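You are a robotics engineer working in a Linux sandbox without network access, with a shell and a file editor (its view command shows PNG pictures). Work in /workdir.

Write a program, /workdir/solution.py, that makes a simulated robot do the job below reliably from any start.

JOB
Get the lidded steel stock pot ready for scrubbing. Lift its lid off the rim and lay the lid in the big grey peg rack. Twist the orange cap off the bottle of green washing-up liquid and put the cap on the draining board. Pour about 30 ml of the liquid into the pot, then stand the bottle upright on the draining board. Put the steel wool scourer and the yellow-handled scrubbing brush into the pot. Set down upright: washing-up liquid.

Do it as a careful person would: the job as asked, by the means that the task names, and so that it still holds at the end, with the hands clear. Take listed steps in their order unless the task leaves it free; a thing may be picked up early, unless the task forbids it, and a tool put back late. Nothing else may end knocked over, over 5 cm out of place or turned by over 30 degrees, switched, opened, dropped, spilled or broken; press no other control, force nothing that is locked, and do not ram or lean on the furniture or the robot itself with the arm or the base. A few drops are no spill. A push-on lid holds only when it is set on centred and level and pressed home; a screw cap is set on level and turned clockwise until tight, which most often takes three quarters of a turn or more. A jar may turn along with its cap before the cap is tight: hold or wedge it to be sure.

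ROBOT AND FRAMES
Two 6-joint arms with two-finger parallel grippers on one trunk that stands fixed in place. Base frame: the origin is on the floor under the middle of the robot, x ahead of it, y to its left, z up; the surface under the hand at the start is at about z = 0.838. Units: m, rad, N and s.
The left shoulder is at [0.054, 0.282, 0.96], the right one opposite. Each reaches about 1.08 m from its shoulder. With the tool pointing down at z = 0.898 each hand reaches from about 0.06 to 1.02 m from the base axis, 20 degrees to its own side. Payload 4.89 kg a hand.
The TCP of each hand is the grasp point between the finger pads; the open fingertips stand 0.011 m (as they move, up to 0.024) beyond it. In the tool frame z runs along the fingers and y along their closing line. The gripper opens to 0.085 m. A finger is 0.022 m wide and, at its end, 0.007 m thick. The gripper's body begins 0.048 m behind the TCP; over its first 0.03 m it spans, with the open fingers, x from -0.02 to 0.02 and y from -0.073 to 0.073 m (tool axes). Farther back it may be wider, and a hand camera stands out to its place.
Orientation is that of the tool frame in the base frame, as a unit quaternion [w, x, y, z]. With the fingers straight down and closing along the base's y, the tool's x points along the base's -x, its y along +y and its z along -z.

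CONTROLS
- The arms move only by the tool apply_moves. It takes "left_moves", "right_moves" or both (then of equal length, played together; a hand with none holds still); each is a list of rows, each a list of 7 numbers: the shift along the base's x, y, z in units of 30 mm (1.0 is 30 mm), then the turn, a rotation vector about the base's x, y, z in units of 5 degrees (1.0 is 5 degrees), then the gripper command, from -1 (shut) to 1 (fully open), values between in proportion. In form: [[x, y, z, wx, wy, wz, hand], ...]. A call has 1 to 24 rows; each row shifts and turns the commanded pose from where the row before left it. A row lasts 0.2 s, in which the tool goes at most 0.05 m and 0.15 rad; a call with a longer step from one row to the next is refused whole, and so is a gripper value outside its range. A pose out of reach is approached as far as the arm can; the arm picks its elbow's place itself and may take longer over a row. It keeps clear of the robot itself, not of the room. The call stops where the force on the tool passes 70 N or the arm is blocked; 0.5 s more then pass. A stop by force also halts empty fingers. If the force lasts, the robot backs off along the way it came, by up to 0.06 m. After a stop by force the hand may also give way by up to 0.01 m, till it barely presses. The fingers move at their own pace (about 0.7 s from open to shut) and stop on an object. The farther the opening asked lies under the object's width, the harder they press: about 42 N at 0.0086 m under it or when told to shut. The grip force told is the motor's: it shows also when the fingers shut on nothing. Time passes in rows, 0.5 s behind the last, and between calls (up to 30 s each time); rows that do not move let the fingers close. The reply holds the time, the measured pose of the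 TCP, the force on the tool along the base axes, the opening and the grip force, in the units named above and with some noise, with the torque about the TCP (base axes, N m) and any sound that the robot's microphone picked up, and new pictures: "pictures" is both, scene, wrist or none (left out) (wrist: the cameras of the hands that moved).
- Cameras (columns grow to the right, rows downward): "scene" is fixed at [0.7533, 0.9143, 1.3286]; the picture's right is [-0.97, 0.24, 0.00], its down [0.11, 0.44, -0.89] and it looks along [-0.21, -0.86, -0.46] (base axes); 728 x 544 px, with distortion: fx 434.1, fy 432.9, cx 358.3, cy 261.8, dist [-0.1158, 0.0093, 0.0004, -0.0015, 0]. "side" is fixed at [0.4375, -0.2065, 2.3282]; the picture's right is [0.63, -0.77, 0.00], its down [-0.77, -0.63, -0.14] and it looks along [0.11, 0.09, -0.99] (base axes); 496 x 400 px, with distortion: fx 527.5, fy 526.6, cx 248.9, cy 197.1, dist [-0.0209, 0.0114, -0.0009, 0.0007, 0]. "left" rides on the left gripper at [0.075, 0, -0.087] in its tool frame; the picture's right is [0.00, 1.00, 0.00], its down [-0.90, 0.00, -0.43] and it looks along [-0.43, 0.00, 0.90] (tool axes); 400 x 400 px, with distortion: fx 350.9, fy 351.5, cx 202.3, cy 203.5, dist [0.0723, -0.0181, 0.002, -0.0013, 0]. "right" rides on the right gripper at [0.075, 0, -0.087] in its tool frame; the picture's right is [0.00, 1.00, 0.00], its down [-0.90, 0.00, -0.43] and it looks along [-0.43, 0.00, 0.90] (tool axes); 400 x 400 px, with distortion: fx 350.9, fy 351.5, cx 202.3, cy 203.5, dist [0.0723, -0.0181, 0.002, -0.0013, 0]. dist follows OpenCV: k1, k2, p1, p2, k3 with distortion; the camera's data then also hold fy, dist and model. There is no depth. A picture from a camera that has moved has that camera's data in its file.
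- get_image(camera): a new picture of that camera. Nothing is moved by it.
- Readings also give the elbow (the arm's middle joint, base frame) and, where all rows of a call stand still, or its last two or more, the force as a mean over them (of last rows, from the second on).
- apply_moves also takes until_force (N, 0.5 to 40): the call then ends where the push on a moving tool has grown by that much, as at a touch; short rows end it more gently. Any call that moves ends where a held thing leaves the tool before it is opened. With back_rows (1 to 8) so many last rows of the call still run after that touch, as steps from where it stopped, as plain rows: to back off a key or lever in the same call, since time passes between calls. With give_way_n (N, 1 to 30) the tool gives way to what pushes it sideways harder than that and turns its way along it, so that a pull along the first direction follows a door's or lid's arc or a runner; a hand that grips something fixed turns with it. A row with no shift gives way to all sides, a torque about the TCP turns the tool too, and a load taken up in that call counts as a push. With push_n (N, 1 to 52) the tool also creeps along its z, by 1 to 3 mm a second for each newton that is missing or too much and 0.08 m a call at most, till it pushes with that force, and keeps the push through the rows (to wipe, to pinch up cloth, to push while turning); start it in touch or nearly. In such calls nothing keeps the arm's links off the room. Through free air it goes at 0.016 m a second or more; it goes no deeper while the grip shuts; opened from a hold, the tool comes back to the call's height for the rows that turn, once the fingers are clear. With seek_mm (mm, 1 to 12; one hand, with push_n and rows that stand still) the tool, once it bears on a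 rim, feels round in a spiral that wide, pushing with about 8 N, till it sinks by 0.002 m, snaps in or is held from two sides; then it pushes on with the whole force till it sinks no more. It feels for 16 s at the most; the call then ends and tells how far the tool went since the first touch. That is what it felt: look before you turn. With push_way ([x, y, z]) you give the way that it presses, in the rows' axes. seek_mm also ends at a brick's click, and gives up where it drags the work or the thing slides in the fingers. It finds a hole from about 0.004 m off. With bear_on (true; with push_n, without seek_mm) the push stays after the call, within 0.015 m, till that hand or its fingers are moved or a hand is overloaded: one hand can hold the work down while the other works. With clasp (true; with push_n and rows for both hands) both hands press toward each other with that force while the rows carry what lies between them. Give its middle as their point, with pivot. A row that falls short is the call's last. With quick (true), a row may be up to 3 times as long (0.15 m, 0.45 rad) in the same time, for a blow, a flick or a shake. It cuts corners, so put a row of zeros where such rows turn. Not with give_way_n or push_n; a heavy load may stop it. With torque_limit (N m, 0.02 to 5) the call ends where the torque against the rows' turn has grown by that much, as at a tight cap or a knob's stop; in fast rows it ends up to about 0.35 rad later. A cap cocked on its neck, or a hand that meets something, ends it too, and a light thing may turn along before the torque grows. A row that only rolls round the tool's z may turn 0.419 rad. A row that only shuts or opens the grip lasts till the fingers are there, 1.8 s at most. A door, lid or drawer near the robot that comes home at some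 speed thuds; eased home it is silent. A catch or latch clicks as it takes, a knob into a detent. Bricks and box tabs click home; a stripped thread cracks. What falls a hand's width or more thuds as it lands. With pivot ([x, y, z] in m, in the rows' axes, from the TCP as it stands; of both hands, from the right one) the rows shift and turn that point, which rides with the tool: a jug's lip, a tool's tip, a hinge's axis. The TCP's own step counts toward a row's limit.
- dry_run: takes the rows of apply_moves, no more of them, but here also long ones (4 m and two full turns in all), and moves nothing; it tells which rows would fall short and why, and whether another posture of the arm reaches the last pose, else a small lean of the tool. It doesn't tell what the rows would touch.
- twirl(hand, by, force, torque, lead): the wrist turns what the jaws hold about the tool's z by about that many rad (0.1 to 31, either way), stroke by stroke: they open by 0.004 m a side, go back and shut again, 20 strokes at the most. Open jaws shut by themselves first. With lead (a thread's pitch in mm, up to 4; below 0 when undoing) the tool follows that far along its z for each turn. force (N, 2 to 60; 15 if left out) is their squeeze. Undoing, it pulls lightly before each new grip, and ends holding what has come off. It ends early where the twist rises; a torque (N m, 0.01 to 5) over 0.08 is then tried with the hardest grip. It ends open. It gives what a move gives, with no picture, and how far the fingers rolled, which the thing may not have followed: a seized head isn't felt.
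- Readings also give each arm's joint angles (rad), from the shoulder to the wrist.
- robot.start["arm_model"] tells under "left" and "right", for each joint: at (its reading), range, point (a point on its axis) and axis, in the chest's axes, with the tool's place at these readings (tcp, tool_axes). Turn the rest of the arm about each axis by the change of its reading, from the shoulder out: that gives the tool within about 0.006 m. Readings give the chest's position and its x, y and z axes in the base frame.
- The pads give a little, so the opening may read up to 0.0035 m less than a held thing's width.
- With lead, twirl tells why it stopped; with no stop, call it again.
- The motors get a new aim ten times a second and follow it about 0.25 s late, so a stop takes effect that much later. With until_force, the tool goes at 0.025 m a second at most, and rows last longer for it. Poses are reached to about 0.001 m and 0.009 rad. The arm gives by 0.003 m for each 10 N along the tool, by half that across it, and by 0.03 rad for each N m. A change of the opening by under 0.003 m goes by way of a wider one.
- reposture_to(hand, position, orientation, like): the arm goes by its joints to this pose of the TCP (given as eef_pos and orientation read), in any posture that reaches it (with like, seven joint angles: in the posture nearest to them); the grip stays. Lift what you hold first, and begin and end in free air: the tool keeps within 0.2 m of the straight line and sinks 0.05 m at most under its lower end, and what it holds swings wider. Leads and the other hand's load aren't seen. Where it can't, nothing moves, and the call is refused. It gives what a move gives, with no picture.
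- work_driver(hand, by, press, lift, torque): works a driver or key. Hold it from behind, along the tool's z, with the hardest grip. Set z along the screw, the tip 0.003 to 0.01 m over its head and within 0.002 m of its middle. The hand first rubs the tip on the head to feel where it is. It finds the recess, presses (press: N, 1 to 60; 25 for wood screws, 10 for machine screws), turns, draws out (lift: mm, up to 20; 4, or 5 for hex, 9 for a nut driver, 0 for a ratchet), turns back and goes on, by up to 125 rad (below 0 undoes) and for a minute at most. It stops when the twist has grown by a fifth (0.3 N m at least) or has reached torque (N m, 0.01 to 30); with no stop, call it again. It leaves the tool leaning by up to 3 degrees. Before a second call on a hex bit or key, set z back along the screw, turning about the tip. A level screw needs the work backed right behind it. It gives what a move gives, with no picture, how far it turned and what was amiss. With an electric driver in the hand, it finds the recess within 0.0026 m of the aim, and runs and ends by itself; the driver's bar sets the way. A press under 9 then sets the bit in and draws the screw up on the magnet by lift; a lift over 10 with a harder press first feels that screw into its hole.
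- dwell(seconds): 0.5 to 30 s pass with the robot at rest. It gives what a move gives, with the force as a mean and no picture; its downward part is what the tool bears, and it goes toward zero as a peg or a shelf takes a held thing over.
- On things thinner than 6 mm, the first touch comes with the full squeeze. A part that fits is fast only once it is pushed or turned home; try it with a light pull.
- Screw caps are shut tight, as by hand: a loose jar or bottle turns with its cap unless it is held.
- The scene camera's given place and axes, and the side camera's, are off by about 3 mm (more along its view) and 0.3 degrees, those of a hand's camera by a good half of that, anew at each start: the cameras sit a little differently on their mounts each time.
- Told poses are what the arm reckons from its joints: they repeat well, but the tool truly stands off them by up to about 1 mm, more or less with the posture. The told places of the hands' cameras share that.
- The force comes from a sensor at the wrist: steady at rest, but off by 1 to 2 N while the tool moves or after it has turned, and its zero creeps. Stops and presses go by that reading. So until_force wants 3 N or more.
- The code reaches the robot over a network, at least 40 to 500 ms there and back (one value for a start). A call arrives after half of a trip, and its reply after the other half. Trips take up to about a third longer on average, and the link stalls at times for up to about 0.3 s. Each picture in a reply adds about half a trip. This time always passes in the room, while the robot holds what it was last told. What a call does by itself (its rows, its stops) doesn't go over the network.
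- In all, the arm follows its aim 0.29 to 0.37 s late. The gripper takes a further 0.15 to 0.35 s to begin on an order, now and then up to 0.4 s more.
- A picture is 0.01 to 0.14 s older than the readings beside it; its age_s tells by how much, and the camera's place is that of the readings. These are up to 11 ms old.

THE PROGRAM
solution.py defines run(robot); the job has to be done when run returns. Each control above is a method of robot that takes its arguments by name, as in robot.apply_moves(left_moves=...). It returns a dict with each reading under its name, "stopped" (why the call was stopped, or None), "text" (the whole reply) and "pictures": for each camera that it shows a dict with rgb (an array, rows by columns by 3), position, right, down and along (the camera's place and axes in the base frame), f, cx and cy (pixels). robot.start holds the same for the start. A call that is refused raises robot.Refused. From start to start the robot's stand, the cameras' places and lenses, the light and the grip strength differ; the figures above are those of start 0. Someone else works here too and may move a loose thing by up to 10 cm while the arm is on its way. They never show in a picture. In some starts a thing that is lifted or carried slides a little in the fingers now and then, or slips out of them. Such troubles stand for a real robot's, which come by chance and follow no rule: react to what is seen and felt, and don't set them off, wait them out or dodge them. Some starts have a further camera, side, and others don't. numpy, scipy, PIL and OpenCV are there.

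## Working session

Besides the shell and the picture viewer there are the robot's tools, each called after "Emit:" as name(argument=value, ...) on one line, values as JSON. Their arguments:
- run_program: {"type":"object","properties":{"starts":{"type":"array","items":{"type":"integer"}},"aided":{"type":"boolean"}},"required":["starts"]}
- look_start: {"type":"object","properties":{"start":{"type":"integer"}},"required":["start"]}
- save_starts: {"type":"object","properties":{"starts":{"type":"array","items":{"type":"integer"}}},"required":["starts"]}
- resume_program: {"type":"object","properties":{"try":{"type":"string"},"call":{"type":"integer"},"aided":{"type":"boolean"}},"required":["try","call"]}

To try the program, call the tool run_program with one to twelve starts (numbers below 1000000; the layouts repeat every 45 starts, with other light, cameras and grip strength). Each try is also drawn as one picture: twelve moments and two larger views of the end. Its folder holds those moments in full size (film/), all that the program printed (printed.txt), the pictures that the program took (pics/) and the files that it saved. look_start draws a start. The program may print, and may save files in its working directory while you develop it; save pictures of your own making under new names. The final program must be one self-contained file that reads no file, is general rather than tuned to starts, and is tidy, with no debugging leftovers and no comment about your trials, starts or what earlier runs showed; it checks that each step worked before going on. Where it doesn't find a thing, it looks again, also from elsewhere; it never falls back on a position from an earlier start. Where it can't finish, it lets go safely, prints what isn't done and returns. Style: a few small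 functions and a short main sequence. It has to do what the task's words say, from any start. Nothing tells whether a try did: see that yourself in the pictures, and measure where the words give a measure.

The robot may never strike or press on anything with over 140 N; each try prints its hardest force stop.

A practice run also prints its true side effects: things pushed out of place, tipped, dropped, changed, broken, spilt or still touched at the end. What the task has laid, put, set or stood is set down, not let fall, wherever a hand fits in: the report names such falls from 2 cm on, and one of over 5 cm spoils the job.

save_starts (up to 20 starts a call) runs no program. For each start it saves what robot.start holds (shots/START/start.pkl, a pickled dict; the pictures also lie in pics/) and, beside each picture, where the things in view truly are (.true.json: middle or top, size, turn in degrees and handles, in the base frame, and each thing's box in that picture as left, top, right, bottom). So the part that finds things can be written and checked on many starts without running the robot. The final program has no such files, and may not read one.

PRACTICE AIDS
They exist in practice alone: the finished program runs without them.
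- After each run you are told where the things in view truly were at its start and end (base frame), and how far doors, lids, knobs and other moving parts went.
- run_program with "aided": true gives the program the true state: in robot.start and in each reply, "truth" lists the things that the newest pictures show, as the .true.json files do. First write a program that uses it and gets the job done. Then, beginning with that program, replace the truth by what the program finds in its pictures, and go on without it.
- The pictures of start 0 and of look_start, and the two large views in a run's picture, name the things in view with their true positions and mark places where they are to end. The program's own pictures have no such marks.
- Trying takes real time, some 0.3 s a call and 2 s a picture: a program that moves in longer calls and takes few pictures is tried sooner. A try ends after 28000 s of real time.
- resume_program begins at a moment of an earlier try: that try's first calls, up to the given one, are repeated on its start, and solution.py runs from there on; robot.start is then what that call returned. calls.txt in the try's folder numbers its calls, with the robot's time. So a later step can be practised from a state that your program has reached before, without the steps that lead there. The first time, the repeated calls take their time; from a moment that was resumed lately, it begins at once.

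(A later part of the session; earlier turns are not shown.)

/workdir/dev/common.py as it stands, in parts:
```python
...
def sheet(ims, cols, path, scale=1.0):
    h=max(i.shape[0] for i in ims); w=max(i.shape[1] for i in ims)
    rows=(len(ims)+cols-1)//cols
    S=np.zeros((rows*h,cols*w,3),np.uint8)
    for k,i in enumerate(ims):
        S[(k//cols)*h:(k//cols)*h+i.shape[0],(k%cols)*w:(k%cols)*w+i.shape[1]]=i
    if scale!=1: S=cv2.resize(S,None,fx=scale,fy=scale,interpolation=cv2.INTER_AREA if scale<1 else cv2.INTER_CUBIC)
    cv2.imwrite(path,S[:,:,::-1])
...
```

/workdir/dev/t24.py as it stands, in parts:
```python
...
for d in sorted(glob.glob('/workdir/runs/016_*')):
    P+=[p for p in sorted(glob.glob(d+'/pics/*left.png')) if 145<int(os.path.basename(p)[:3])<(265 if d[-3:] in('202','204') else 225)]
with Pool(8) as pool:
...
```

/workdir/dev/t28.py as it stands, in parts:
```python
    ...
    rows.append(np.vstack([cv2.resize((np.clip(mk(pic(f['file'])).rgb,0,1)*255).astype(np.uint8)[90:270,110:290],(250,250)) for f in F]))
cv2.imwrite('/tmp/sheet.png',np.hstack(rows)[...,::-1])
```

Emit:
run_program(starts=[450,451,452,453,454,455,456,457,458,459,460,461])

```text
start 450: the program ran to its end; ended at 377 s after 186 calls; force stops 0; side effects: none; picture: runs/028_start450/film.png
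truly, at the start (base frame, m): stock pot lid middle [0.596, 0.313, 0.768], turned -90.0 degrees; grey peg rack top [0.634, -0.316, 0.852], turned -90.0 degrees; washing-up liquid middle [0.63, 0.01, 0.96], turned -90.0 degrees; stock pot middle [0.604, 0.317, 0.65], turned 0.0 degrees; draining board top [0.64, -0.25, 0.84], turned -90.0 degrees; steel wool scourer middle [0.8, 0.01, 0.854], turned 0.0 degrees; scrubbing brush middle [0.76, -0.417, 0.967], turned -90.0 degrees; lid middle [0.63, 0.01, 1.071], turned -90.0 degrees
truly, at the end (base frame, m): stock pot lid middle [0.61, -0.207, 0.955], turned -90.0 degrees; grey peg rack top [0.634, -0.316, 0.852], turned -90.0 degrees; washing-up liquid middle [0.633, 0.009, 0.96], turned -90.0 degrees; stock pot middle [0.604, 0.317, 0.65], turned 0.0 degrees; draining board top [0.64, -0.25, 0.84], turned -90.0 degrees; steel wool scourer middle [0.65, 0.342, 0.577], turned 31.0 degrees; stock pot top [0.609, 0.319, 0.559], turned 0.0 degrees; scrubbing brush middle [0.581, 0.293, 0.599], turned -56.0 degrees; lid middle [0.486, 0.009, 0.853], turned 92.0 degrees; swing spout middle [0.927, 0.408, 1.15], turned to 0.0 degrees (shut 0.0, open 125.0); spout tap lever middle [0.978, 0.509, 1.037], turned to 0.0 degrees (shut 0.0, open 100.0); cold tap lever middle [0.967, 0.517, 0.91], turned to 100.0 degrees (shut 0.0, open 100.0); soap button middle [0.966, 0.406, 1.203], slid to -0.0 (shut 0.0, open 0.012); worn yellow sponge middle [0.982, 0.126, 0.862]
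truly, parts that move: swing spout turns from 0 (shut) to 125 (open) degrees: 0 at the start, 0 to 0 on the way, 0 at the end; soap button slides from 0 (shut) to 12 (open) mm: -0 at the start, -0 to -0 on the way, -0 at the end; spout tap lever turns from 0 (shut) to 100 (open) degrees: 0 at the start, 0 to 0 on the way, 0 at the end; cold tap lever turns from 0 (shut) to 100 (open) degrees: 100 at the start, 100 to 100 on the way, 100 at the end; sink lamp switch turns from -5 (shut) to 5 (open) degrees: 5 at the start, 5 to 5 on the way, 5 at the end; soap dispenser lid turns from 0 (shut) to 80 (open) degrees: -0 at the start, -0 to -0 on the way, -0 at the end
The bottle's level shows 32 ml poured.
The pot is ready for scrubbing.

start 451: the program ran to its end; ended at 364 s after 180 calls; force stops 0; side effects: none; picture: runs/028_start451/film.png
truly, at the start (base frame, m): stock pot lid middle [0.596, 0.413, 0.768], turned -90.0 degrees; grey peg rack top [0.634, -0.216, 0.852], turned -90.0 degrees; washing-up liquid middle [0.63, 0.11, 0.96], turned -90.0 degrees; stock pot middle [0.604, 0.417, 0.65], turned 0.0 degrees; draining board top [0.64, -0.15, 0.84], turned -90.0 degrees; steel wool scourer middle [0.8, 0.11, 0.854], turned 0.0 degrees; scrubbing brush middle [0.76, -0.317, 0.967], turned -90.0 degrees; lid middle [0.63, 0.11, 1.071], turned -90.0 degrees; grey peg rack middle [0.634, -0.216, 0.891], turned -90.0 degrees; dishwasher cycle key middle [0.362, -0.132, 0.776], slid to -0.0 (shut 0.0, open 0.002); dishwasher drain key middle [0.362, -0.183, 0.776], slid to -0.0 (shut 0.0, open 0.002)
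truly, at the end (base frame, m): stock pot lid middle [0.612, -0.111, 0.955], turned -90.0 degrees; grey peg rack top [0.634, -0.216, 0.852], turned -90.0 degrees; washing-up liquid middle [0.636, 0.106, 0.96], turned -90.0 degrees; stock pot middle [0.604, 0.417, 0.65], turned 0.0 degrees; draining board top [0.64, -0.15, 0.84], turned -90.0 degrees; steel wool scourer middle [0.651, 0.437, 0.577], turned 10.0 degrees; stock pot top [0.609, 0.419, 0.559], turned 0.0 degrees; scrubbing brush middle [0.578, 0.387, 0.599], turned -69.0 degrees; lid middle [0.494, 0.107, 0.853], turned 90.0 degrees; swing spout middle [0.927, 0.508, 1.15], turned to 0.0 degrees (shut 0.0, open 125.0); spout tap lever middle [0.978, 0.609, 1.037], turned to 0.0 degrees (shut 0.0, open 100.0); soap button middle [0.966, 0.506, 1.203], slid to -0.0 (shut 0.0, open 0.012); cold tap lever middle [0.967, 0.617, 0.91], turned to 100.0 degrees (shut 0.0, open 100.0)
truly, parts that move: dishwasher cycle key slides from 0 (shut) to 2 (open) mm: -0 at the start, -0 to -0 on the way, -0 at the end; dishwasher drain key slides from 0 (shut) to 2 (open) mm: -0 at the start, -0 to -0 on the way, -0 at the end; dishwasher start key slides from 0 (shut) to 2 (open) mm: -0 at the start, -0 to -0 on the way, -0 at the end; swing spout turns from 0 (shut) to 125 (open) degrees: 0 at the start, 0 to 0 on the way, 0 at the end; soap button slides from 0 (shut) to 12 (open) mm: -0 at the start, -0 to -0 on the way, -0 at the end; spout tap lever turns from 0 (shut) to 100 (open) degrees: 0 at the start, 0 to 0 on the way, 0 at the end; cold tap lever turns from 0 (shut) to 100 (open) degrees: 100 at the start, 100 to 100 on the way, 100 at the end; sink lamp switch turns from -5 (shut) to 5 (open) degrees: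 5 at the start, 5 to 5 on the way, 5 at the end
The bottle's level shows 30 ml poured.
The pot is ready for scrubbing.

start 452: the program ran to its end; ended at 347 s after 179 calls; force stops 0; side effects: none; picture: runs/028_start452/film.png
truly, at the start (base frame, m): stock pot lid middle [0.596, 0.363, 0.768], turned -90.0 degrees; grey peg rack top [0.634, -0.266, 0.852], turned -90.0 degrees; washing-up liquid middle [0.63, 0.06, 0.96], turned -90.0 degrees; stock pot middle [0.604, 0.367, 0.65], turned 0.0 degrees; draining board top [0.64, -0.2, 0.84], turned -90.0 degrees; steel wool scourer middle [0.8, 0.06, 0.854], turned 0.0 degrees; scrubbing brush middle [0.76, -0.367, 0.967], turned -90.0 degrees; lid middle [0.63, 0.06, 1.071], turned -90.0 degrees; grey peg rack middle [0.634, -0.266, 0.891], turned -90.0 degrees
truly, at the end (base frame, m): stock pot lid middle [0.612, -0.17, 0.955], turned -90.0 degrees; washing-up liquid middle [0.634, 0.05, 0.96], turned -90.0 degrees; stock pot middle [0.604, 0.367, 0.65], turned 0.0 degrees; draining board top [0.64, -0.2, 0.84], turned -90.0 degrees; steel wool scourer middle [0.573, 0.371, 0.572], turned 19.0 degrees; stock pot top [0.609, 0.369, 0.559], turned 0.0 degrees; scrubbing brush middle [0.572, 0.323, 0.618], turned -62.0 degrees; lid middle [0.483, 0.054, 0.853], turned 103.0 degrees; swing spout middle [0.927, 0.458, 1.15], turned to 0.0 degrees (shut 0.0, open 125.0); spout tap lever middle [0.978, 0.559, 1.037], turned to 0.0 degrees (shut 0.0, open 100.0); soap button middle [0.966, 0.456, 1.203], slid to -0.0 (shut 0.0, open 0.012); cold tap lever middle [0.967, 0.567, 0.91], turned to 100.0 degrees (shut 0.0, open 100.0)
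truly, parts that move: swing spout turns from 0 (shut) to 125 (open) degrees: 0 at the start, 0 to 0 on the way, 0 at the end; soap button slides from 0 (shut) to 12 (open) mm: -0 at the start, -0 to -0 on the way, -0 at the end; spout tap lever turns from 0 (shut) to 100 (open) degrees: 0 at the start, 0 to 0 on the way, 0 at the end; cold tap lever turns from 0 (shut) to 100 (open) degrees: 100 at the start, 100 to 100 on the way, 100 at the end; sink lamp switch turns from -5 (shut) to 5 (open) degrees: 5 at the start, 5 to 5 on the way, 5 at the end; soap dispenser lid turns from 0 (shut) to 80 (open) degrees: -0 at the start, -0 to -0 on the way, -0 at the end
The bottle's level shows 31 ml poured.
The pot is ready for scrubbing.

start 453: the program ran to its end; ended at 384 s after 181 calls; force stops 0; side effects: none; picture: runs/028_start453/film.png
truly, at the start (base frame, m): stock pot lid middle [0.596, 0.313, 0.768], turned -90.0 degrees; grey peg rack top [0.634, -0.316, 0.852], turned -90.0 degrees; washing-up liquid middle [0.63, 0.01, 0.96], turned -90.0 degrees; stock pot middle [0.604, 0.317, 0.65], turned 0.0 degrees; draining board top [0.64, -0.25, 0.84], turned -90.0 degrees; steel wool scourer middle [0.8, 0.01, 0.854], turned 0.0 degrees; scrubbing brush middle [0.76, -0.417, 0.967], turned -90.0 degrees; lid middle [0.63, 0.01, 1.071], turned -90.0 degrees; grey peg rack middle [0.634, -0.316, 0.891], turned -90.0 degrees; upper wire basket middle [0.908, -0.372, 1.348], turned -90.0 degrees; lower wire basket middle [0.908, -0.372, 1.112], turned -90.0 degrees
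truly, at the end (base frame, m): stock pot lid middle [0.605, -0.216, 0.955], turned -90.0 degrees; grey peg rack top [0.634, -0.316, 0.852], turned -90.0 degrees; washing-up liquid middle [0.629, -0.003, 0.96], turned -92.0 degrees; stock pot middle [0.604, 0.317, 0.65], turned 0.0 degrees; draining board top [0.64, -0.25, 0.84], turned -90.0 degrees; steel wool scourer middle [0.638, 0.327, 0.576], turned 23.0 degrees; stock pot top [0.609, 0.319, 0.559], turned 0.0 degrees; scrubbing brush middle [0.55, 0.278, 0.603], turned -63.0 degrees; lid middle [0.491, -0.001, 0.853], turned 74.0 degrees; swing spout middle [0.927, 0.408, 1.15], turned to 0.0 degrees (shut 0.0, open 125.0); spout tap lever middle [0.978, 0.509, 1.037], turned to 0.0 degrees (shut 0.0, open 100.0); soap button middle [0.966, 0.406, 1.203], slid to -0.0 (shut 0.0, open 0.012); cold tap lever middle [0.967, 0.517, 0.91], turned to 100.0 degrees (shut 0.0, open 100.0); worn yellow sponge middle [0.982, 0.126, 0.862]
truly, parts that move: swing spout turns from 0 (shut) to 125 (open) degrees: 0 at the start, 0 to 0 on the way, 0 at the end; soap button slides from 0 (shut) to 12 (open) mm: -0 at the start, -0 to -0 on the way, -0 at the end; spout tap lever turns from 0 (shut) to 100 (open) degrees: 0 at the start, 0 to 0 on the way, 0 at the end; cold tap lever turns from 0 (shut) to 100 (open) degrees: 100 at the start, 100 to 100 on the way, 100 at the end; sink lamp switch turns from -5 (shut) to 5 (open) degrees: 5 at the start, 5 to 5 on the way, 5 at the end; soap dispenser lid turns from 0 (shut) to 80 (open) degrees: -0 at the start, -0 to -0 on the way, -0 at the end
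The bottle's level shows 29 ml poured.
The pot is ready for scrubbing.

start 454: the program ran to its end; ended at 390 s after 179 calls; force stops 0; side effects: none; picture: runs/028_start454/film.png
truly, at the start (base frame, m): stock pot lid middle [0.596, 0.413, 0.768], turned -90.0 degrees; grey peg rack top [0.634, -0.216, 0.852], turned -90.0 degrees; washing-up liquid middle [0.63, 0.11, 0.96], turned -90.0 degrees; stock pot middle [0.604, 0.417, 0.65], turned 0.0 degrees; draining board top [0.64, -0.15, 0.84], turned -90.0 degrees; steel wool scourer middle [0.8, 0.11, 0.854], turned 0.0 degrees; scrubbing brush middle [0.76, -0.317, 0.967], turned -90.0 degrees; lid middle [0.63, 0.11, 1.071], turned -90.0 degrees; dishwasher power key middle [0.362, -0.077, 0.776], slid to -0.0 (shut 0.0, open 0.002); dishwasher cycle key middle [0.362, -0.132, 0.776], slid to -0.0 (shut 0.0, open 0.002)
truly, at the end (base frame, m): stock pot lid middle [0.612, -0.114, 0.955], turned -90.0 degrees; grey peg rack top [0.634, -0.216, 0.852], turned -90.0 degrees; washing-up liquid middle [0.635, 0.105, 0.96], turned -95.0 degrees; stock pot middle [0.604, 0.417, 0.65], turned 0.0 degrees; draining board top [0.64, -0.15, 0.84], turned -90.0 degrees; steel wool scourer middle [0.619, 0.456, 0.575], turned -48.0 degrees; stock pot top [0.609, 0.419, 0.559], turned 0.0 degrees; scrubbing brush middle [0.588, 0.393, 0.6], turned -57.0 degrees; lid middle [0.493, 0.105, 0.853], turned 89.0 degrees; swing spout middle [0.927, 0.508, 1.15], turned to 0.0 degrees (shut 0.0, open 125.0); spout tap lever middle [0.978, 0.609, 1.037], turned to 0.0 degrees (shut 0.0, open 100.0); soap button middle [0.966, 0.506, 1.203], slid to -0.0 (shut 0.0, open 0.012); cold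 tap lever middle [0.967, 0.617, 0.91], turned to 100.0 degrees (shut 0.0, open 100.0)
truly, parts that move: dishwasher power key slides from 0 (shut) to 2 (open) mm: -0 at the start, -0 to -0 on the way, -0 at the end; dishwasher cycle key slides from 0 (shut) to 2 (open) mm: -0 at the start, -0 to -0 on the way, -0 at the end; swing spout turns from 0 (shut) to 125 (open) degrees: 0 at the start, 0 to 0 on the way, 0 at the end; soap button slides from 0 (shut) to 12 (open) mm: -0 at the start, -0 to -0 on the way, -0 at the end; spout tap lever turns from 0 (shut) to 100 (open) degrees: 0 at the start, 0 to 0 on the way, 0 at the end; cold tap lever turns from 0 (shut) to 100 (open) degrees: 100 at the start, 100 to 100 on the way, 100 at the end; dishwasher drain key slides from 0 (shut) to 2 (open) mm: -0 at the start, -0 to -0 on the way, -0 at the end; sink lamp switch turns from -5 (shut) to 5 (open) degrees: 5 at the start, 5 to 5 on the way, 5 at the end
The bottle's level shows 34 ml poured.
The pot is ready for scrubbing.

start 455: the program ran to its end; ended at 365 s after 180 calls; force stops 0; side effects: none; picture: runs/028_start455/film.png
truly, at the start (base frame, m): stock pot lid middle [0.596, 0.363, 0.768], turned -90.0 degrees; grey peg rack top [0.634, -0.266, 0.852], turned -90.0 degrees; washing-up liquid middle [0.63, 0.06, 0.96], turned -90.0 degrees; stock pot middle [0.604, 0.367, 0.65], turned 0.0 degrees; draining board top [0.64, -0.2, 0.84], turned -90.0 degrees; steel wool scourer middle [0.8, 0.06, 0.854], turned 0.0 degrees; scrubbing brush middle [0.76, -0.367, 0.967], turned -90.0 degrees; lid middle [0.63, 0.06, 1.071], turned -90.0 degrees
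truly, at the end (base frame, m): stock pot lid middle [0.602, -0.159, 0.955], turned -89.0 degrees; grey peg rack top [0.634, -0.266, 0.852], turned -90.0 degrees; washing-up liquid middle [0.626, 0.061, 0.96], turned -86.0 degrees; stock pot middle [0.604, 0.367, 0.65], turned 0.0 degrees; draining board top [0.64, -0.2, 0.84], turned -90.0 degrees; steel wool scourer middle [0.592, 0.331, 0.572], turned 35.0 degrees; stock pot top [0.609, 0.369, 0.559], turned 0.0 degrees; scrubbing brush middle [0.56, 0.365, 0.619], turned -59.0 degrees; lid middle [0.485, 0.059, 0.853], turned 91.0 degrees; swing spout middle [0.927, 0.458, 1.15], turned to 0.0 degrees (shut 0.0, open 125.0); spout tap lever middle [0.978, 0.559, 1.037], turned to 0.0 degrees (shut 0.0, open 100.0); cold tap lever middle [0.967, 0.567, 0.91], turned to 100.0 degrees (shut 0.0, open 100.0); soap button middle [0.966, 0.456, 1.203], slid to -0.0 (shut 0.0, open 0.012)
truly, parts that move: swing spout turns from 0 (shut) to 125 (open) degrees: 0 at the start, 0 to 0 on the way, 0 at the end; soap button slides from 0 (shut) to 12 (open) mm: -0 at the start, -0 to -0 on the way, -0 at the end; spout tap lever turns from 0 (shut) to 100 (open) degrees: 0 at the start, 0 to 0 on the way, 0 at the end; cold tap lever turns from 0 (shut) to 100 (open) degrees: 100 at the start, 100 to 100 on the way, 100 at the end; sink lamp switch turns from -5 (shut) to 5 (open) degrees: 5 at the start, 5 to 5 on the way, 5 at the end; soap dispenser lid turns from 0 (shut) to 80 (open) degrees: -0 at the start, -0 to -0 on the way, -0 at the end
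The bottle's level shows 31 ml poured.
The pot is ready for scrubbing.

start 456: the program ran to its end; ended at 388 s after 186 calls; force stops 0; side effects: none; picture: runs/028_start456/film.png
truly, at the start (base frame, m): stock pot lid middle [0.596, 0.313, 0.768], turned -90.0 degrees; grey peg rack top [0.634, -0.316, 0.852], turned -90.0 degrees; washing-up liquid middle [0.63, 0.01, 0.96], turned -90.0 degrees; stock pot middle [0.604, 0.317, 0.65], turned 0.0 degrees; draining board top [0.64, -0.25, 0.84], turned -90.0 degrees; steel wool scourer middle [0.8, 0.01, 0.854], turned 0.0 degrees; scrubbing brush middle [0.76, -0.417, 0.967], turned -90.0 degrees; lid middle [0.63, 0.01, 1.071], turned -90.0 degrees
truly, at the end (base frame, m): stock pot lid middle [0.599, -0.21, 0.955], turned -89.0 degrees; grey peg rack top [0.634, -0.316, 0.852], turned -90.0 degrees; washing-up liquid middle [0.623, 0.002, 0.96], turned -86.0 degrees; stock pot middle [0.604, 0.317, 0.65], turned 0.0 degrees; draining board top [0.64, -0.25, 0.84], turned -90.0 degrees; steel wool scourer middle [0.607, 0.341, 0.574], turned -18.0 degrees; stock pot top [0.609, 0.319, 0.559], turned 0.0 degrees; scrubbing brush middle [0.546, 0.283, 0.604], turned -66.0 degrees; lid middle [0.482, 0.009, 0.853], turned 92.0 degrees; swing spout middle [0.927, 0.408, 1.15], turned to 0.0 degrees (shut 0.0, open 125.0); soap button middle [0.966, 0.406, 1.203], slid to -0.0 (shut 0.0, open 0.012); spout tap lever middle [0.978, 0.509, 1.037], turned to 0.0 degrees (shut 0.0, open 100.0); cold tap lever middle [0.967, 0.517, 0.91], turned to 100.0 degrees (shut 0.0, open 100.0)
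truly, parts that move: swing spout turns from 0 (shut) to 125 (open) degrees: 0 at the start, 0 to 0 on the way, 0 at the end; soap button slides from 0 (shut) to 12 (open) mm: -0 at the start, -0 to -0 on the way, -0 at the end; spout tap lever turns from 0 (shut) to 100 (open) degrees: 0 at the start, 0 to 0 on the way, 0 at the end; cold tap lever turns from 0 (shut) to 100 (open) degrees: 100 at the start, 100 to 100 on the way, 100 at the end; sink lamp switch turns from -5 (shut) to 5 (open) degrees: 5 at the start, 5 to 5 on the way, 5 at the end; soap dispenser lid turns from 0 (shut) to 80 (open) degrees: -0 at the start, -0 to -0 on the way, -0 at the end
The bottle's level shows 29 ml poured.
The pot is ready for scrubbing.

start 457: the program ran to its end; ended at 377 s after 180 calls; force stops 0; side effects: none; picture: runs/028_start457/film.png
truly, at the start (base frame, m): stock pot lid middle [0.596, 0.413, 0.768], turned -90.0 degrees; grey peg rack top [0.634, -0.216, 0.852], turned -90.0 degrees; washing-up liquid middle [0.63, 0.11, 0.96], turned -90.0 degrees; stock pot middle [0.604, 0.417, 0.65], turned 0.0 degrees; draining board top [0.64, -0.15, 0.84], turned -90.0 degrees; steel wool scourer middle [0.8, 0.11, 0.854], turned 0.0 degrees; scrubbing brush middle [0.76, -0.317, 0.967], turned -90.0 degrees; lid middle [0.63, 0.11, 1.071], turned -90.0 degrees; grey peg rack middle [0.634, -0.216, 0.891], turned -90.0 degrees
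truly, at the end (base frame, m): stock pot lid middle [0.61, -0.11, 0.955], turned -90.0 degrees; grey peg rack top [0.634, -0.216, 0.852], turned -90.0 degrees; washing-up liquid middle [0.635, 0.105, 0.96], turned -91.0 degrees; stock pot middle [0.604, 0.417, 0.65], turned 0.0 degrees; draining board top [0.64, -0.15, 0.84], turned -90.0 degrees; steel wool scourer middle [0.528, 0.412, 0.569], turned -82.0 degrees; stock pot top [0.609, 0.419, 0.559], turned 0.0 degrees; scrubbing brush middle [0.642, 0.416, 0.587], turned -71.0 degrees; lid middle [0.494, 0.11, 0.853], turned 90.0 degrees; swing spout middle [0.927, 0.508, 1.15], turned to 0.0 degrees (shut 0.0, open 125.0); spout tap lever middle [0.978, 0.609, 1.037], turned to 0.0 degrees (shut 0.0, open 100.0); cold tap lever middle [0.967, 0.617, 0.91], turned to 100.0 degrees (shut 0.0, open 100.0); soap button middle [0.966, 0.506, 1.203], slid to -0.0 (shut 0.0, open 0.012); worn yellow sponge middle [0.982, 0.226, 0.862]
truly, parts that move: swing spout turns from 0 (shut) to 125 (open) degrees: 0 at the start, 0 to 0 on the way, 0 at the end; soap button slides from 0 (shut) to 12 (open) mm: -0 at the start, -0 to -0 on the way, -0 at the end; spout tap lever turns from 0 (shut) to 100 (open) degrees: 0 at the start, 0 to 0 on the way, 0 at the end; cold tap lever turns from 0 (shut) to 100 (open) degrees: 100 at the start, 100 to 100 on the way, 100 at the end; sink lamp switch turns from -5 (shut) to 5 (open) degrees: 5 at the start, 5 to 5 on the way, 5 at the end; soap dispenser lid turns from 0 (shut) to 80 (open) degrees: -0 at the start, -0 to -0 on the way, -0 at the end
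The bottle's level shows 30 ml poured.
The pot is ready for scrubbing.

start 458: the program ran to its end; ended at 387 s after 180 calls; force stops 0; side effects: none; picture: runs/028_start458/film.png
truly, at the start (base frame, m): stock pot lid middle [0.596, 0.363, 0.768], turned -90.0 degrees; grey peg rack top [0.634, -0.266, 0.852], turned -90.0 degrees; washing-up liquid middle [0.63, 0.06, 0.96], turned -90.0 degrees; stock pot middle [0.604, 0.367, 0.65], turned 0.0 degrees; draining board top [0.64, -0.2, 0.84], turned -90.0 degrees; steel wool scourer middle [0.8, 0.06, 0.854], turned 0.0 degrees; scrubbing brush middle [0.76, -0.367, 0.967], turned -90.0 degrees; lid middle [0.63, 0.06, 1.071], turned -90.0 degrees
truly, at the end (base frame, m): stock pot lid middle [0.603, -0.162, 0.955], turned -90.0 degrees; grey peg rack top [0.634, -0.266, 0.852], turned -90.0 degrees; washing-up liquid middle [0.621, 0.057, 0.96], turned -92.0 degrees; stock pot middle [0.604, 0.367, 0.65], turned 0.0 degrees; draining board top [0.64, -0.2, 0.84], turned -90.0 degrees; steel wool scourer middle [0.587, 0.359, 0.576], turned 50.0 degrees; stock pot top [0.609, 0.369, 0.559], turned 0.0 degrees; scrubbing brush middle [0.557, 0.316, 0.621], turned -49.0 degrees; lid middle [0.478, 0.059, 0.853], turned 90.0 degrees; swing spout middle [0.927, 0.458, 1.15], turned to 0.0 degrees (shut 0.0, open 125.0); spout tap lever middle [0.978, 0.559, 1.037], turned to 0.0 degrees (shut 0.0, open 100.0); soap button middle [0.966, 0.456, 1.203], slid to -0.0 (shut 0.0, open 0.012); cold tap lever middle [0.967, 0.567, 0.91], turned to 100.0 degrees (shut 0.0, open 100.0)
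truly, parts that move: swing spout turns from 0 (shut) to 125 (open) degrees: 0 at the start, 0 to 0 on the way, 0 at the end; soap button slides from 0 (shut) to 12 (open) mm: -0 at the start, -0 to -0 on the way, -0 at the end; spout tap lever turns from 0 (shut) to 100 (open) degrees: 0 at the start, 0 to 0 on the way, 0 at the end; cold tap lever turns from 0 (shut) to 100 (open) degrees: 100 at the start, 100 to 100 on the way, 100 at the end; sink lamp switch turns from -5 (shut) to 5 (open) degrees: 5 at the start, 5 to 5 on the way, 5 at the end; soap dispenser lid turns from 0 (shut) to 80 (open) degrees: -0 at the start, -0 to -0 on the way, -0 at the end
The bottle's level shows 27 ml poured.
The pot is ready for scrubbing.

start 459: the program ran to its end; ended at 401 s after 180 calls; force stops 0; side effects: none; picture: runs/028_start459/film.png
truly, at the start (base frame, m): stock pot lid middle [0.596, 0.313, 0.768], turned -90.0 degrees; grey peg rack top [0.634, -0.316, 0.852], turned -90.0 degrees; washing-up liquid middle [0.63, 0.01, 0.96], turned -90.0 degrees; stock pot middle [0.604, 0.317, 0.65], turned 0.0 degrees; draining board top [0.64, -0.25, 0.84], turned -90.0 degrees; steel wool scourer middle [0.8, 0.01, 0.854], turned 0.0 degrees; scrubbing brush middle [0.76, -0.417, 0.967], turned -90.0 degrees; lid middle [0.63, 0.01, 1.071], turned -90.0 degrees; grey peg rack middle [0.634, -0.316, 0.891], turned -90.0 degrees
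truly, at the end (base frame, m): stock pot lid middle [0.61, -0.211, 0.955], turned -90.0 degrees; grey peg rack top [0.634, -0.316, 0.852], turned -90.0 degrees; washing-up liquid middle [0.635, 0.005, 0.96], turned -92.0 degrees; stock pot middle [0.604, 0.317, 0.65], turned 0.0 degrees; draining board top [0.64, -0.25, 0.84], turned -90.0 degrees; steel wool scourer middle [0.637, 0.342, 0.576], turned -5.0 degrees; stock pot top [0.609, 0.319, 0.559], turned 0.0 degrees; scrubbing brush middle [0.549, 0.295, 0.584], turned -76.0 degrees; lid middle [0.494, 0.012, 0.853], turned 91.0 degrees; swing spout middle [0.927, 0.408, 1.15], turned to 0.0 degrees (shut 0.0, open 125.0); spout tap lever middle [0.978, 0.509, 1.037], turned to 0.0 degrees (shut 0.0, open 100.0); soap button middle [0.966, 0.406, 1.203], slid to -0.0 (shut 0.0, open 0.012); cold tap lever middle [0.967, 0.517, 0.91], turned to 100.0 degrees (shut 0.0, open 100.0)
truly, parts that move: swing spout turns from 0 (shut) to 125 (open) degrees: 0 at the start, 0 to 0 on the way, 0 at the end; soap button slides from 0 (shut) to 12 (open) mm: -0 at the start, -0 to -0 on the way, -0 at the end; spout tap lever turns from 0 (shut) to 100 (open) degrees: 0 at the start, 0 to 0 on the way, 0 at the end; cold tap lever turns from 0 (shut) to 100 (open) degrees: 100 at the start, 100 to 100 on the way, 100 at the end; sink lamp switch turns from -5 (shut) to 5 (open) degrees: 5 at the start, 5 to 5 on the way, 5 at the end; soap dispenser lid turns from 0 (shut) to 80 (open) degrees: -0 at the start, -0 to -0 on the way, -0 at the end
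The bottle's level shows 30 ml poured.
The pot is ready for scrubbing.

start 460: the program ran to its end; ended at 339 s after 181 calls; force stops 0; side effects: none; picture: runs/028_start460/film.png
truly, at the start (base frame, m): stock pot lid middle [0.596, 0.413, 0.768], turned -90.0 degrees; grey peg rack top [0.634, -0.216, 0.852], turned -90.0 degrees; washing-up liquid middle [0.63, 0.11, 0.96], turned -90.0 degrees; stock pot middle [0.604, 0.417, 0.65], turned 0.0 degrees; draining board top [0.64, -0.15, 0.84], turned -90.0 degrees; steel wool scourer middle [0.8, 0.11, 0.854], turned 0.0 degrees; scrubbing brush middle [0.76, -0.317, 0.967], turned -90.0 degrees; lid middle [0.63, 0.11, 1.071], turned -90.0 degrees
truly, at the end (base frame, m): stock pot lid middle [0.609, -0.115, 0.955], turned -90.0 degrees; washing-up liquid middle [0.635, 0.102, 0.96], turned -94.0 degrees; stock pot middle [0.604, 0.417, 0.65], turned 0.0 degrees; draining board top [0.64, -0.15, 0.84], turned -90.0 degrees; steel wool scourer middle [0.621, 0.46, 0.576], turned -36.0 degrees; stock pot top [0.609, 0.419, 0.559], turned 0.0 degrees; scrubbing brush middle [0.581, 0.393, 0.599], turned -66.0 degrees; lid middle [0.493, 0.105, 0.853], turned 78.0 degrees; swing spout middle [0.927, 0.508, 1.15], turned to 0.0 degrees (shut 0.0, open 125.0); spout tap lever middle [0.978, 0.609, 1.037], turned to 0.0 degrees (shut 0.0, open 100.0); cold tap lever middle [0.967, 0.617, 0.91], turned to 100.0 degrees (shut 0.0, open 100.0); soap button middle [0.966, 0.506, 1.203], slid to -0.0 (shut 0.0, open 0.012); worn yellow sponge middle [0.982, 0.226, 0.862]
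truly, parts that move: swing spout turns from 0 (shut) to 125 (open) degrees: 0 at the start, 0 to 0 on the way, 0 at the end; soap button slides from 0 (shut) to 12 (open) mm: -0 at the start, -0 to -0 on the way, -0 at the end; spout tap lever turns from 0 (shut) to 100 (open) degrees: 0 at the start, 0 to 0 on the way, 0 at the end; cold tap lever turns from 0 (shut) to 100 (open) degrees: 100 at the start, 100 to 100 on the way, 100 at the end; sink lamp switch turns from -5 (shut) to 5 (open) degrees: 5 at the start, 5 to 5 on the way, 5 at the end; soap dispenser lid turns from 0 (shut) to 80 (open) degrees: -0 at the start, -0 to -0 on the way, -0 at the end
The bottle's level shows 29 ml poured.
The pot is ready for scrubbing.

start 461: the program ran to its end; ended at 356 s after 181 calls; force stops 0; side effects: none; picture: runs/028_start461/film.png
truly, at the start (base frame, m): stock pot lid middle [0.596, 0.363, 0.768], turned -90.0 degrees; grey peg rack top [0.634, -0.266, 0.852], turned -90.0 degrees; washing-up liquid middle [0.63, 0.06, 0.96], turned -90.0 degrees; stock pot middle [0.604, 0.367, 0.65], turned 0.0 degrees; draining board top [0.64, -0.2, 0.84], turned -90.0 degrees; steel wool scourer middle [0.8, 0.06, 0.854], turned 0.0 degrees; scrubbing brush middle [0.76, -0.367, 0.967], turned -90.0 degrees; lid middle [0.63, 0.06, 1.071], turned -90.0 degrees
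truly, at the end (base frame, m): stock pot lid middle [0.609, -0.164, 0.955], turned -90.0 degrees; grey peg rack top [0.634, -0.266, 0.852], turned -90.0 degrees; washing-up liquid middle [0.631, 0.056, 0.96], turned -88.0 degrees; stock pot middle [0.604, 0.367, 0.65], turned 0.0 degrees; draining board top [0.64, -0.2, 0.84], turned -90.0 degrees; steel wool scourer middle [0.648, 0.4, 0.577], turned 28.0 degrees; stock pot top [0.609, 0.369, 0.559], turned 0.0 degrees; scrubbing brush middle [0.578, 0.337, 0.599], turned -54.0 degrees; lid middle [0.491, 0.054, 0.853], turned 90.0 degrees; swing spout middle [0.927, 0.458, 1.15], turned to 0.0 degrees (shut 0.0, open 125.0); spout tap lever middle [0.978, 0.559, 1.037], turned to 0.0 degrees (shut 0.0, open 100.0); cold tap lever middle [0.967, 0.567, 0.91], turned to 100.0 degrees (shut 0.0, open 100.0); soap button middle [0.966, 0.456, 1.203], slid to -0.0 (shut 0.0, open 0.012)
truly, parts that move: swing spout turns from 0 (shut) to 125 (open) degrees: 0 at the start, 0 to 0 on the way, 0 at the end; soap button slides from 0 (shut) to 12 (open) mm: -0 at the start, -0 to -0 on the way, -0 at the end; spout tap lever turns from 0 (shut) to 100 (open) degrees: 0 at the start, 0 to 0 on the way, 0 at the end; cold tap lever turns from 0 (shut) to 100 (open) degrees: 100 at the start, 100 to 100 on the way, 100 at the end; sink lamp switch turns from -5 (shut) to 5 (open) degrees: 5 at the start, 5 to 5 on the way, 5 at the end; soap dispenser lid turns from 0 (shut) to 80 (open) degrees: -0 at the start, -0 to -0 on the way, -0 at the end
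The bottle's level shows 30 ml poured.
The pot is ready for scrubbing.
```

```bash
cd /workdir/dev; ls ../runs/028_start450/film; cat > t36.py <<'E'
import cv2,glob,sys,numpy as np
T=[]
for d in sorted(glob.glob(f'/workdir/runs/{sys.argv[1]}_*')):
    a=cv2.imread(sorted(glob.glob(d+'/pics/*left.png'))[-1])[70:290,90:310]
    b=cv2.imread(sorted(f for f in glob.glob(d+'/film/*') if cv2.imread(f).shape[1]>500)[-1]);h,w=b.shape[:2]
    b=cv2.resize(b[int(h*.2):int(h*.95),int(w*.15):int(w*.85)],(280,220),interpolation=cv2.INTER_AREA)
    t=np.hstack([b,a]);cv2.putText(t,d[-3:],(4,16),0,.55,(0,255,255),2);T.append(t)
cv2.imwrite('/tmp/sheet.png',np.vstack([np.hstack(T[i:i+3]) for i in range(0,12,3)]))
E
python t36.py 028
```

```text
00_0s.png
01_24s.png
02_42s.png
03_69s.png
04_107s.png
05_136s.png
06_153s.png
07_193s.png
08_228s.png
09_284s.png
10_323s.png
11_377s.png
```

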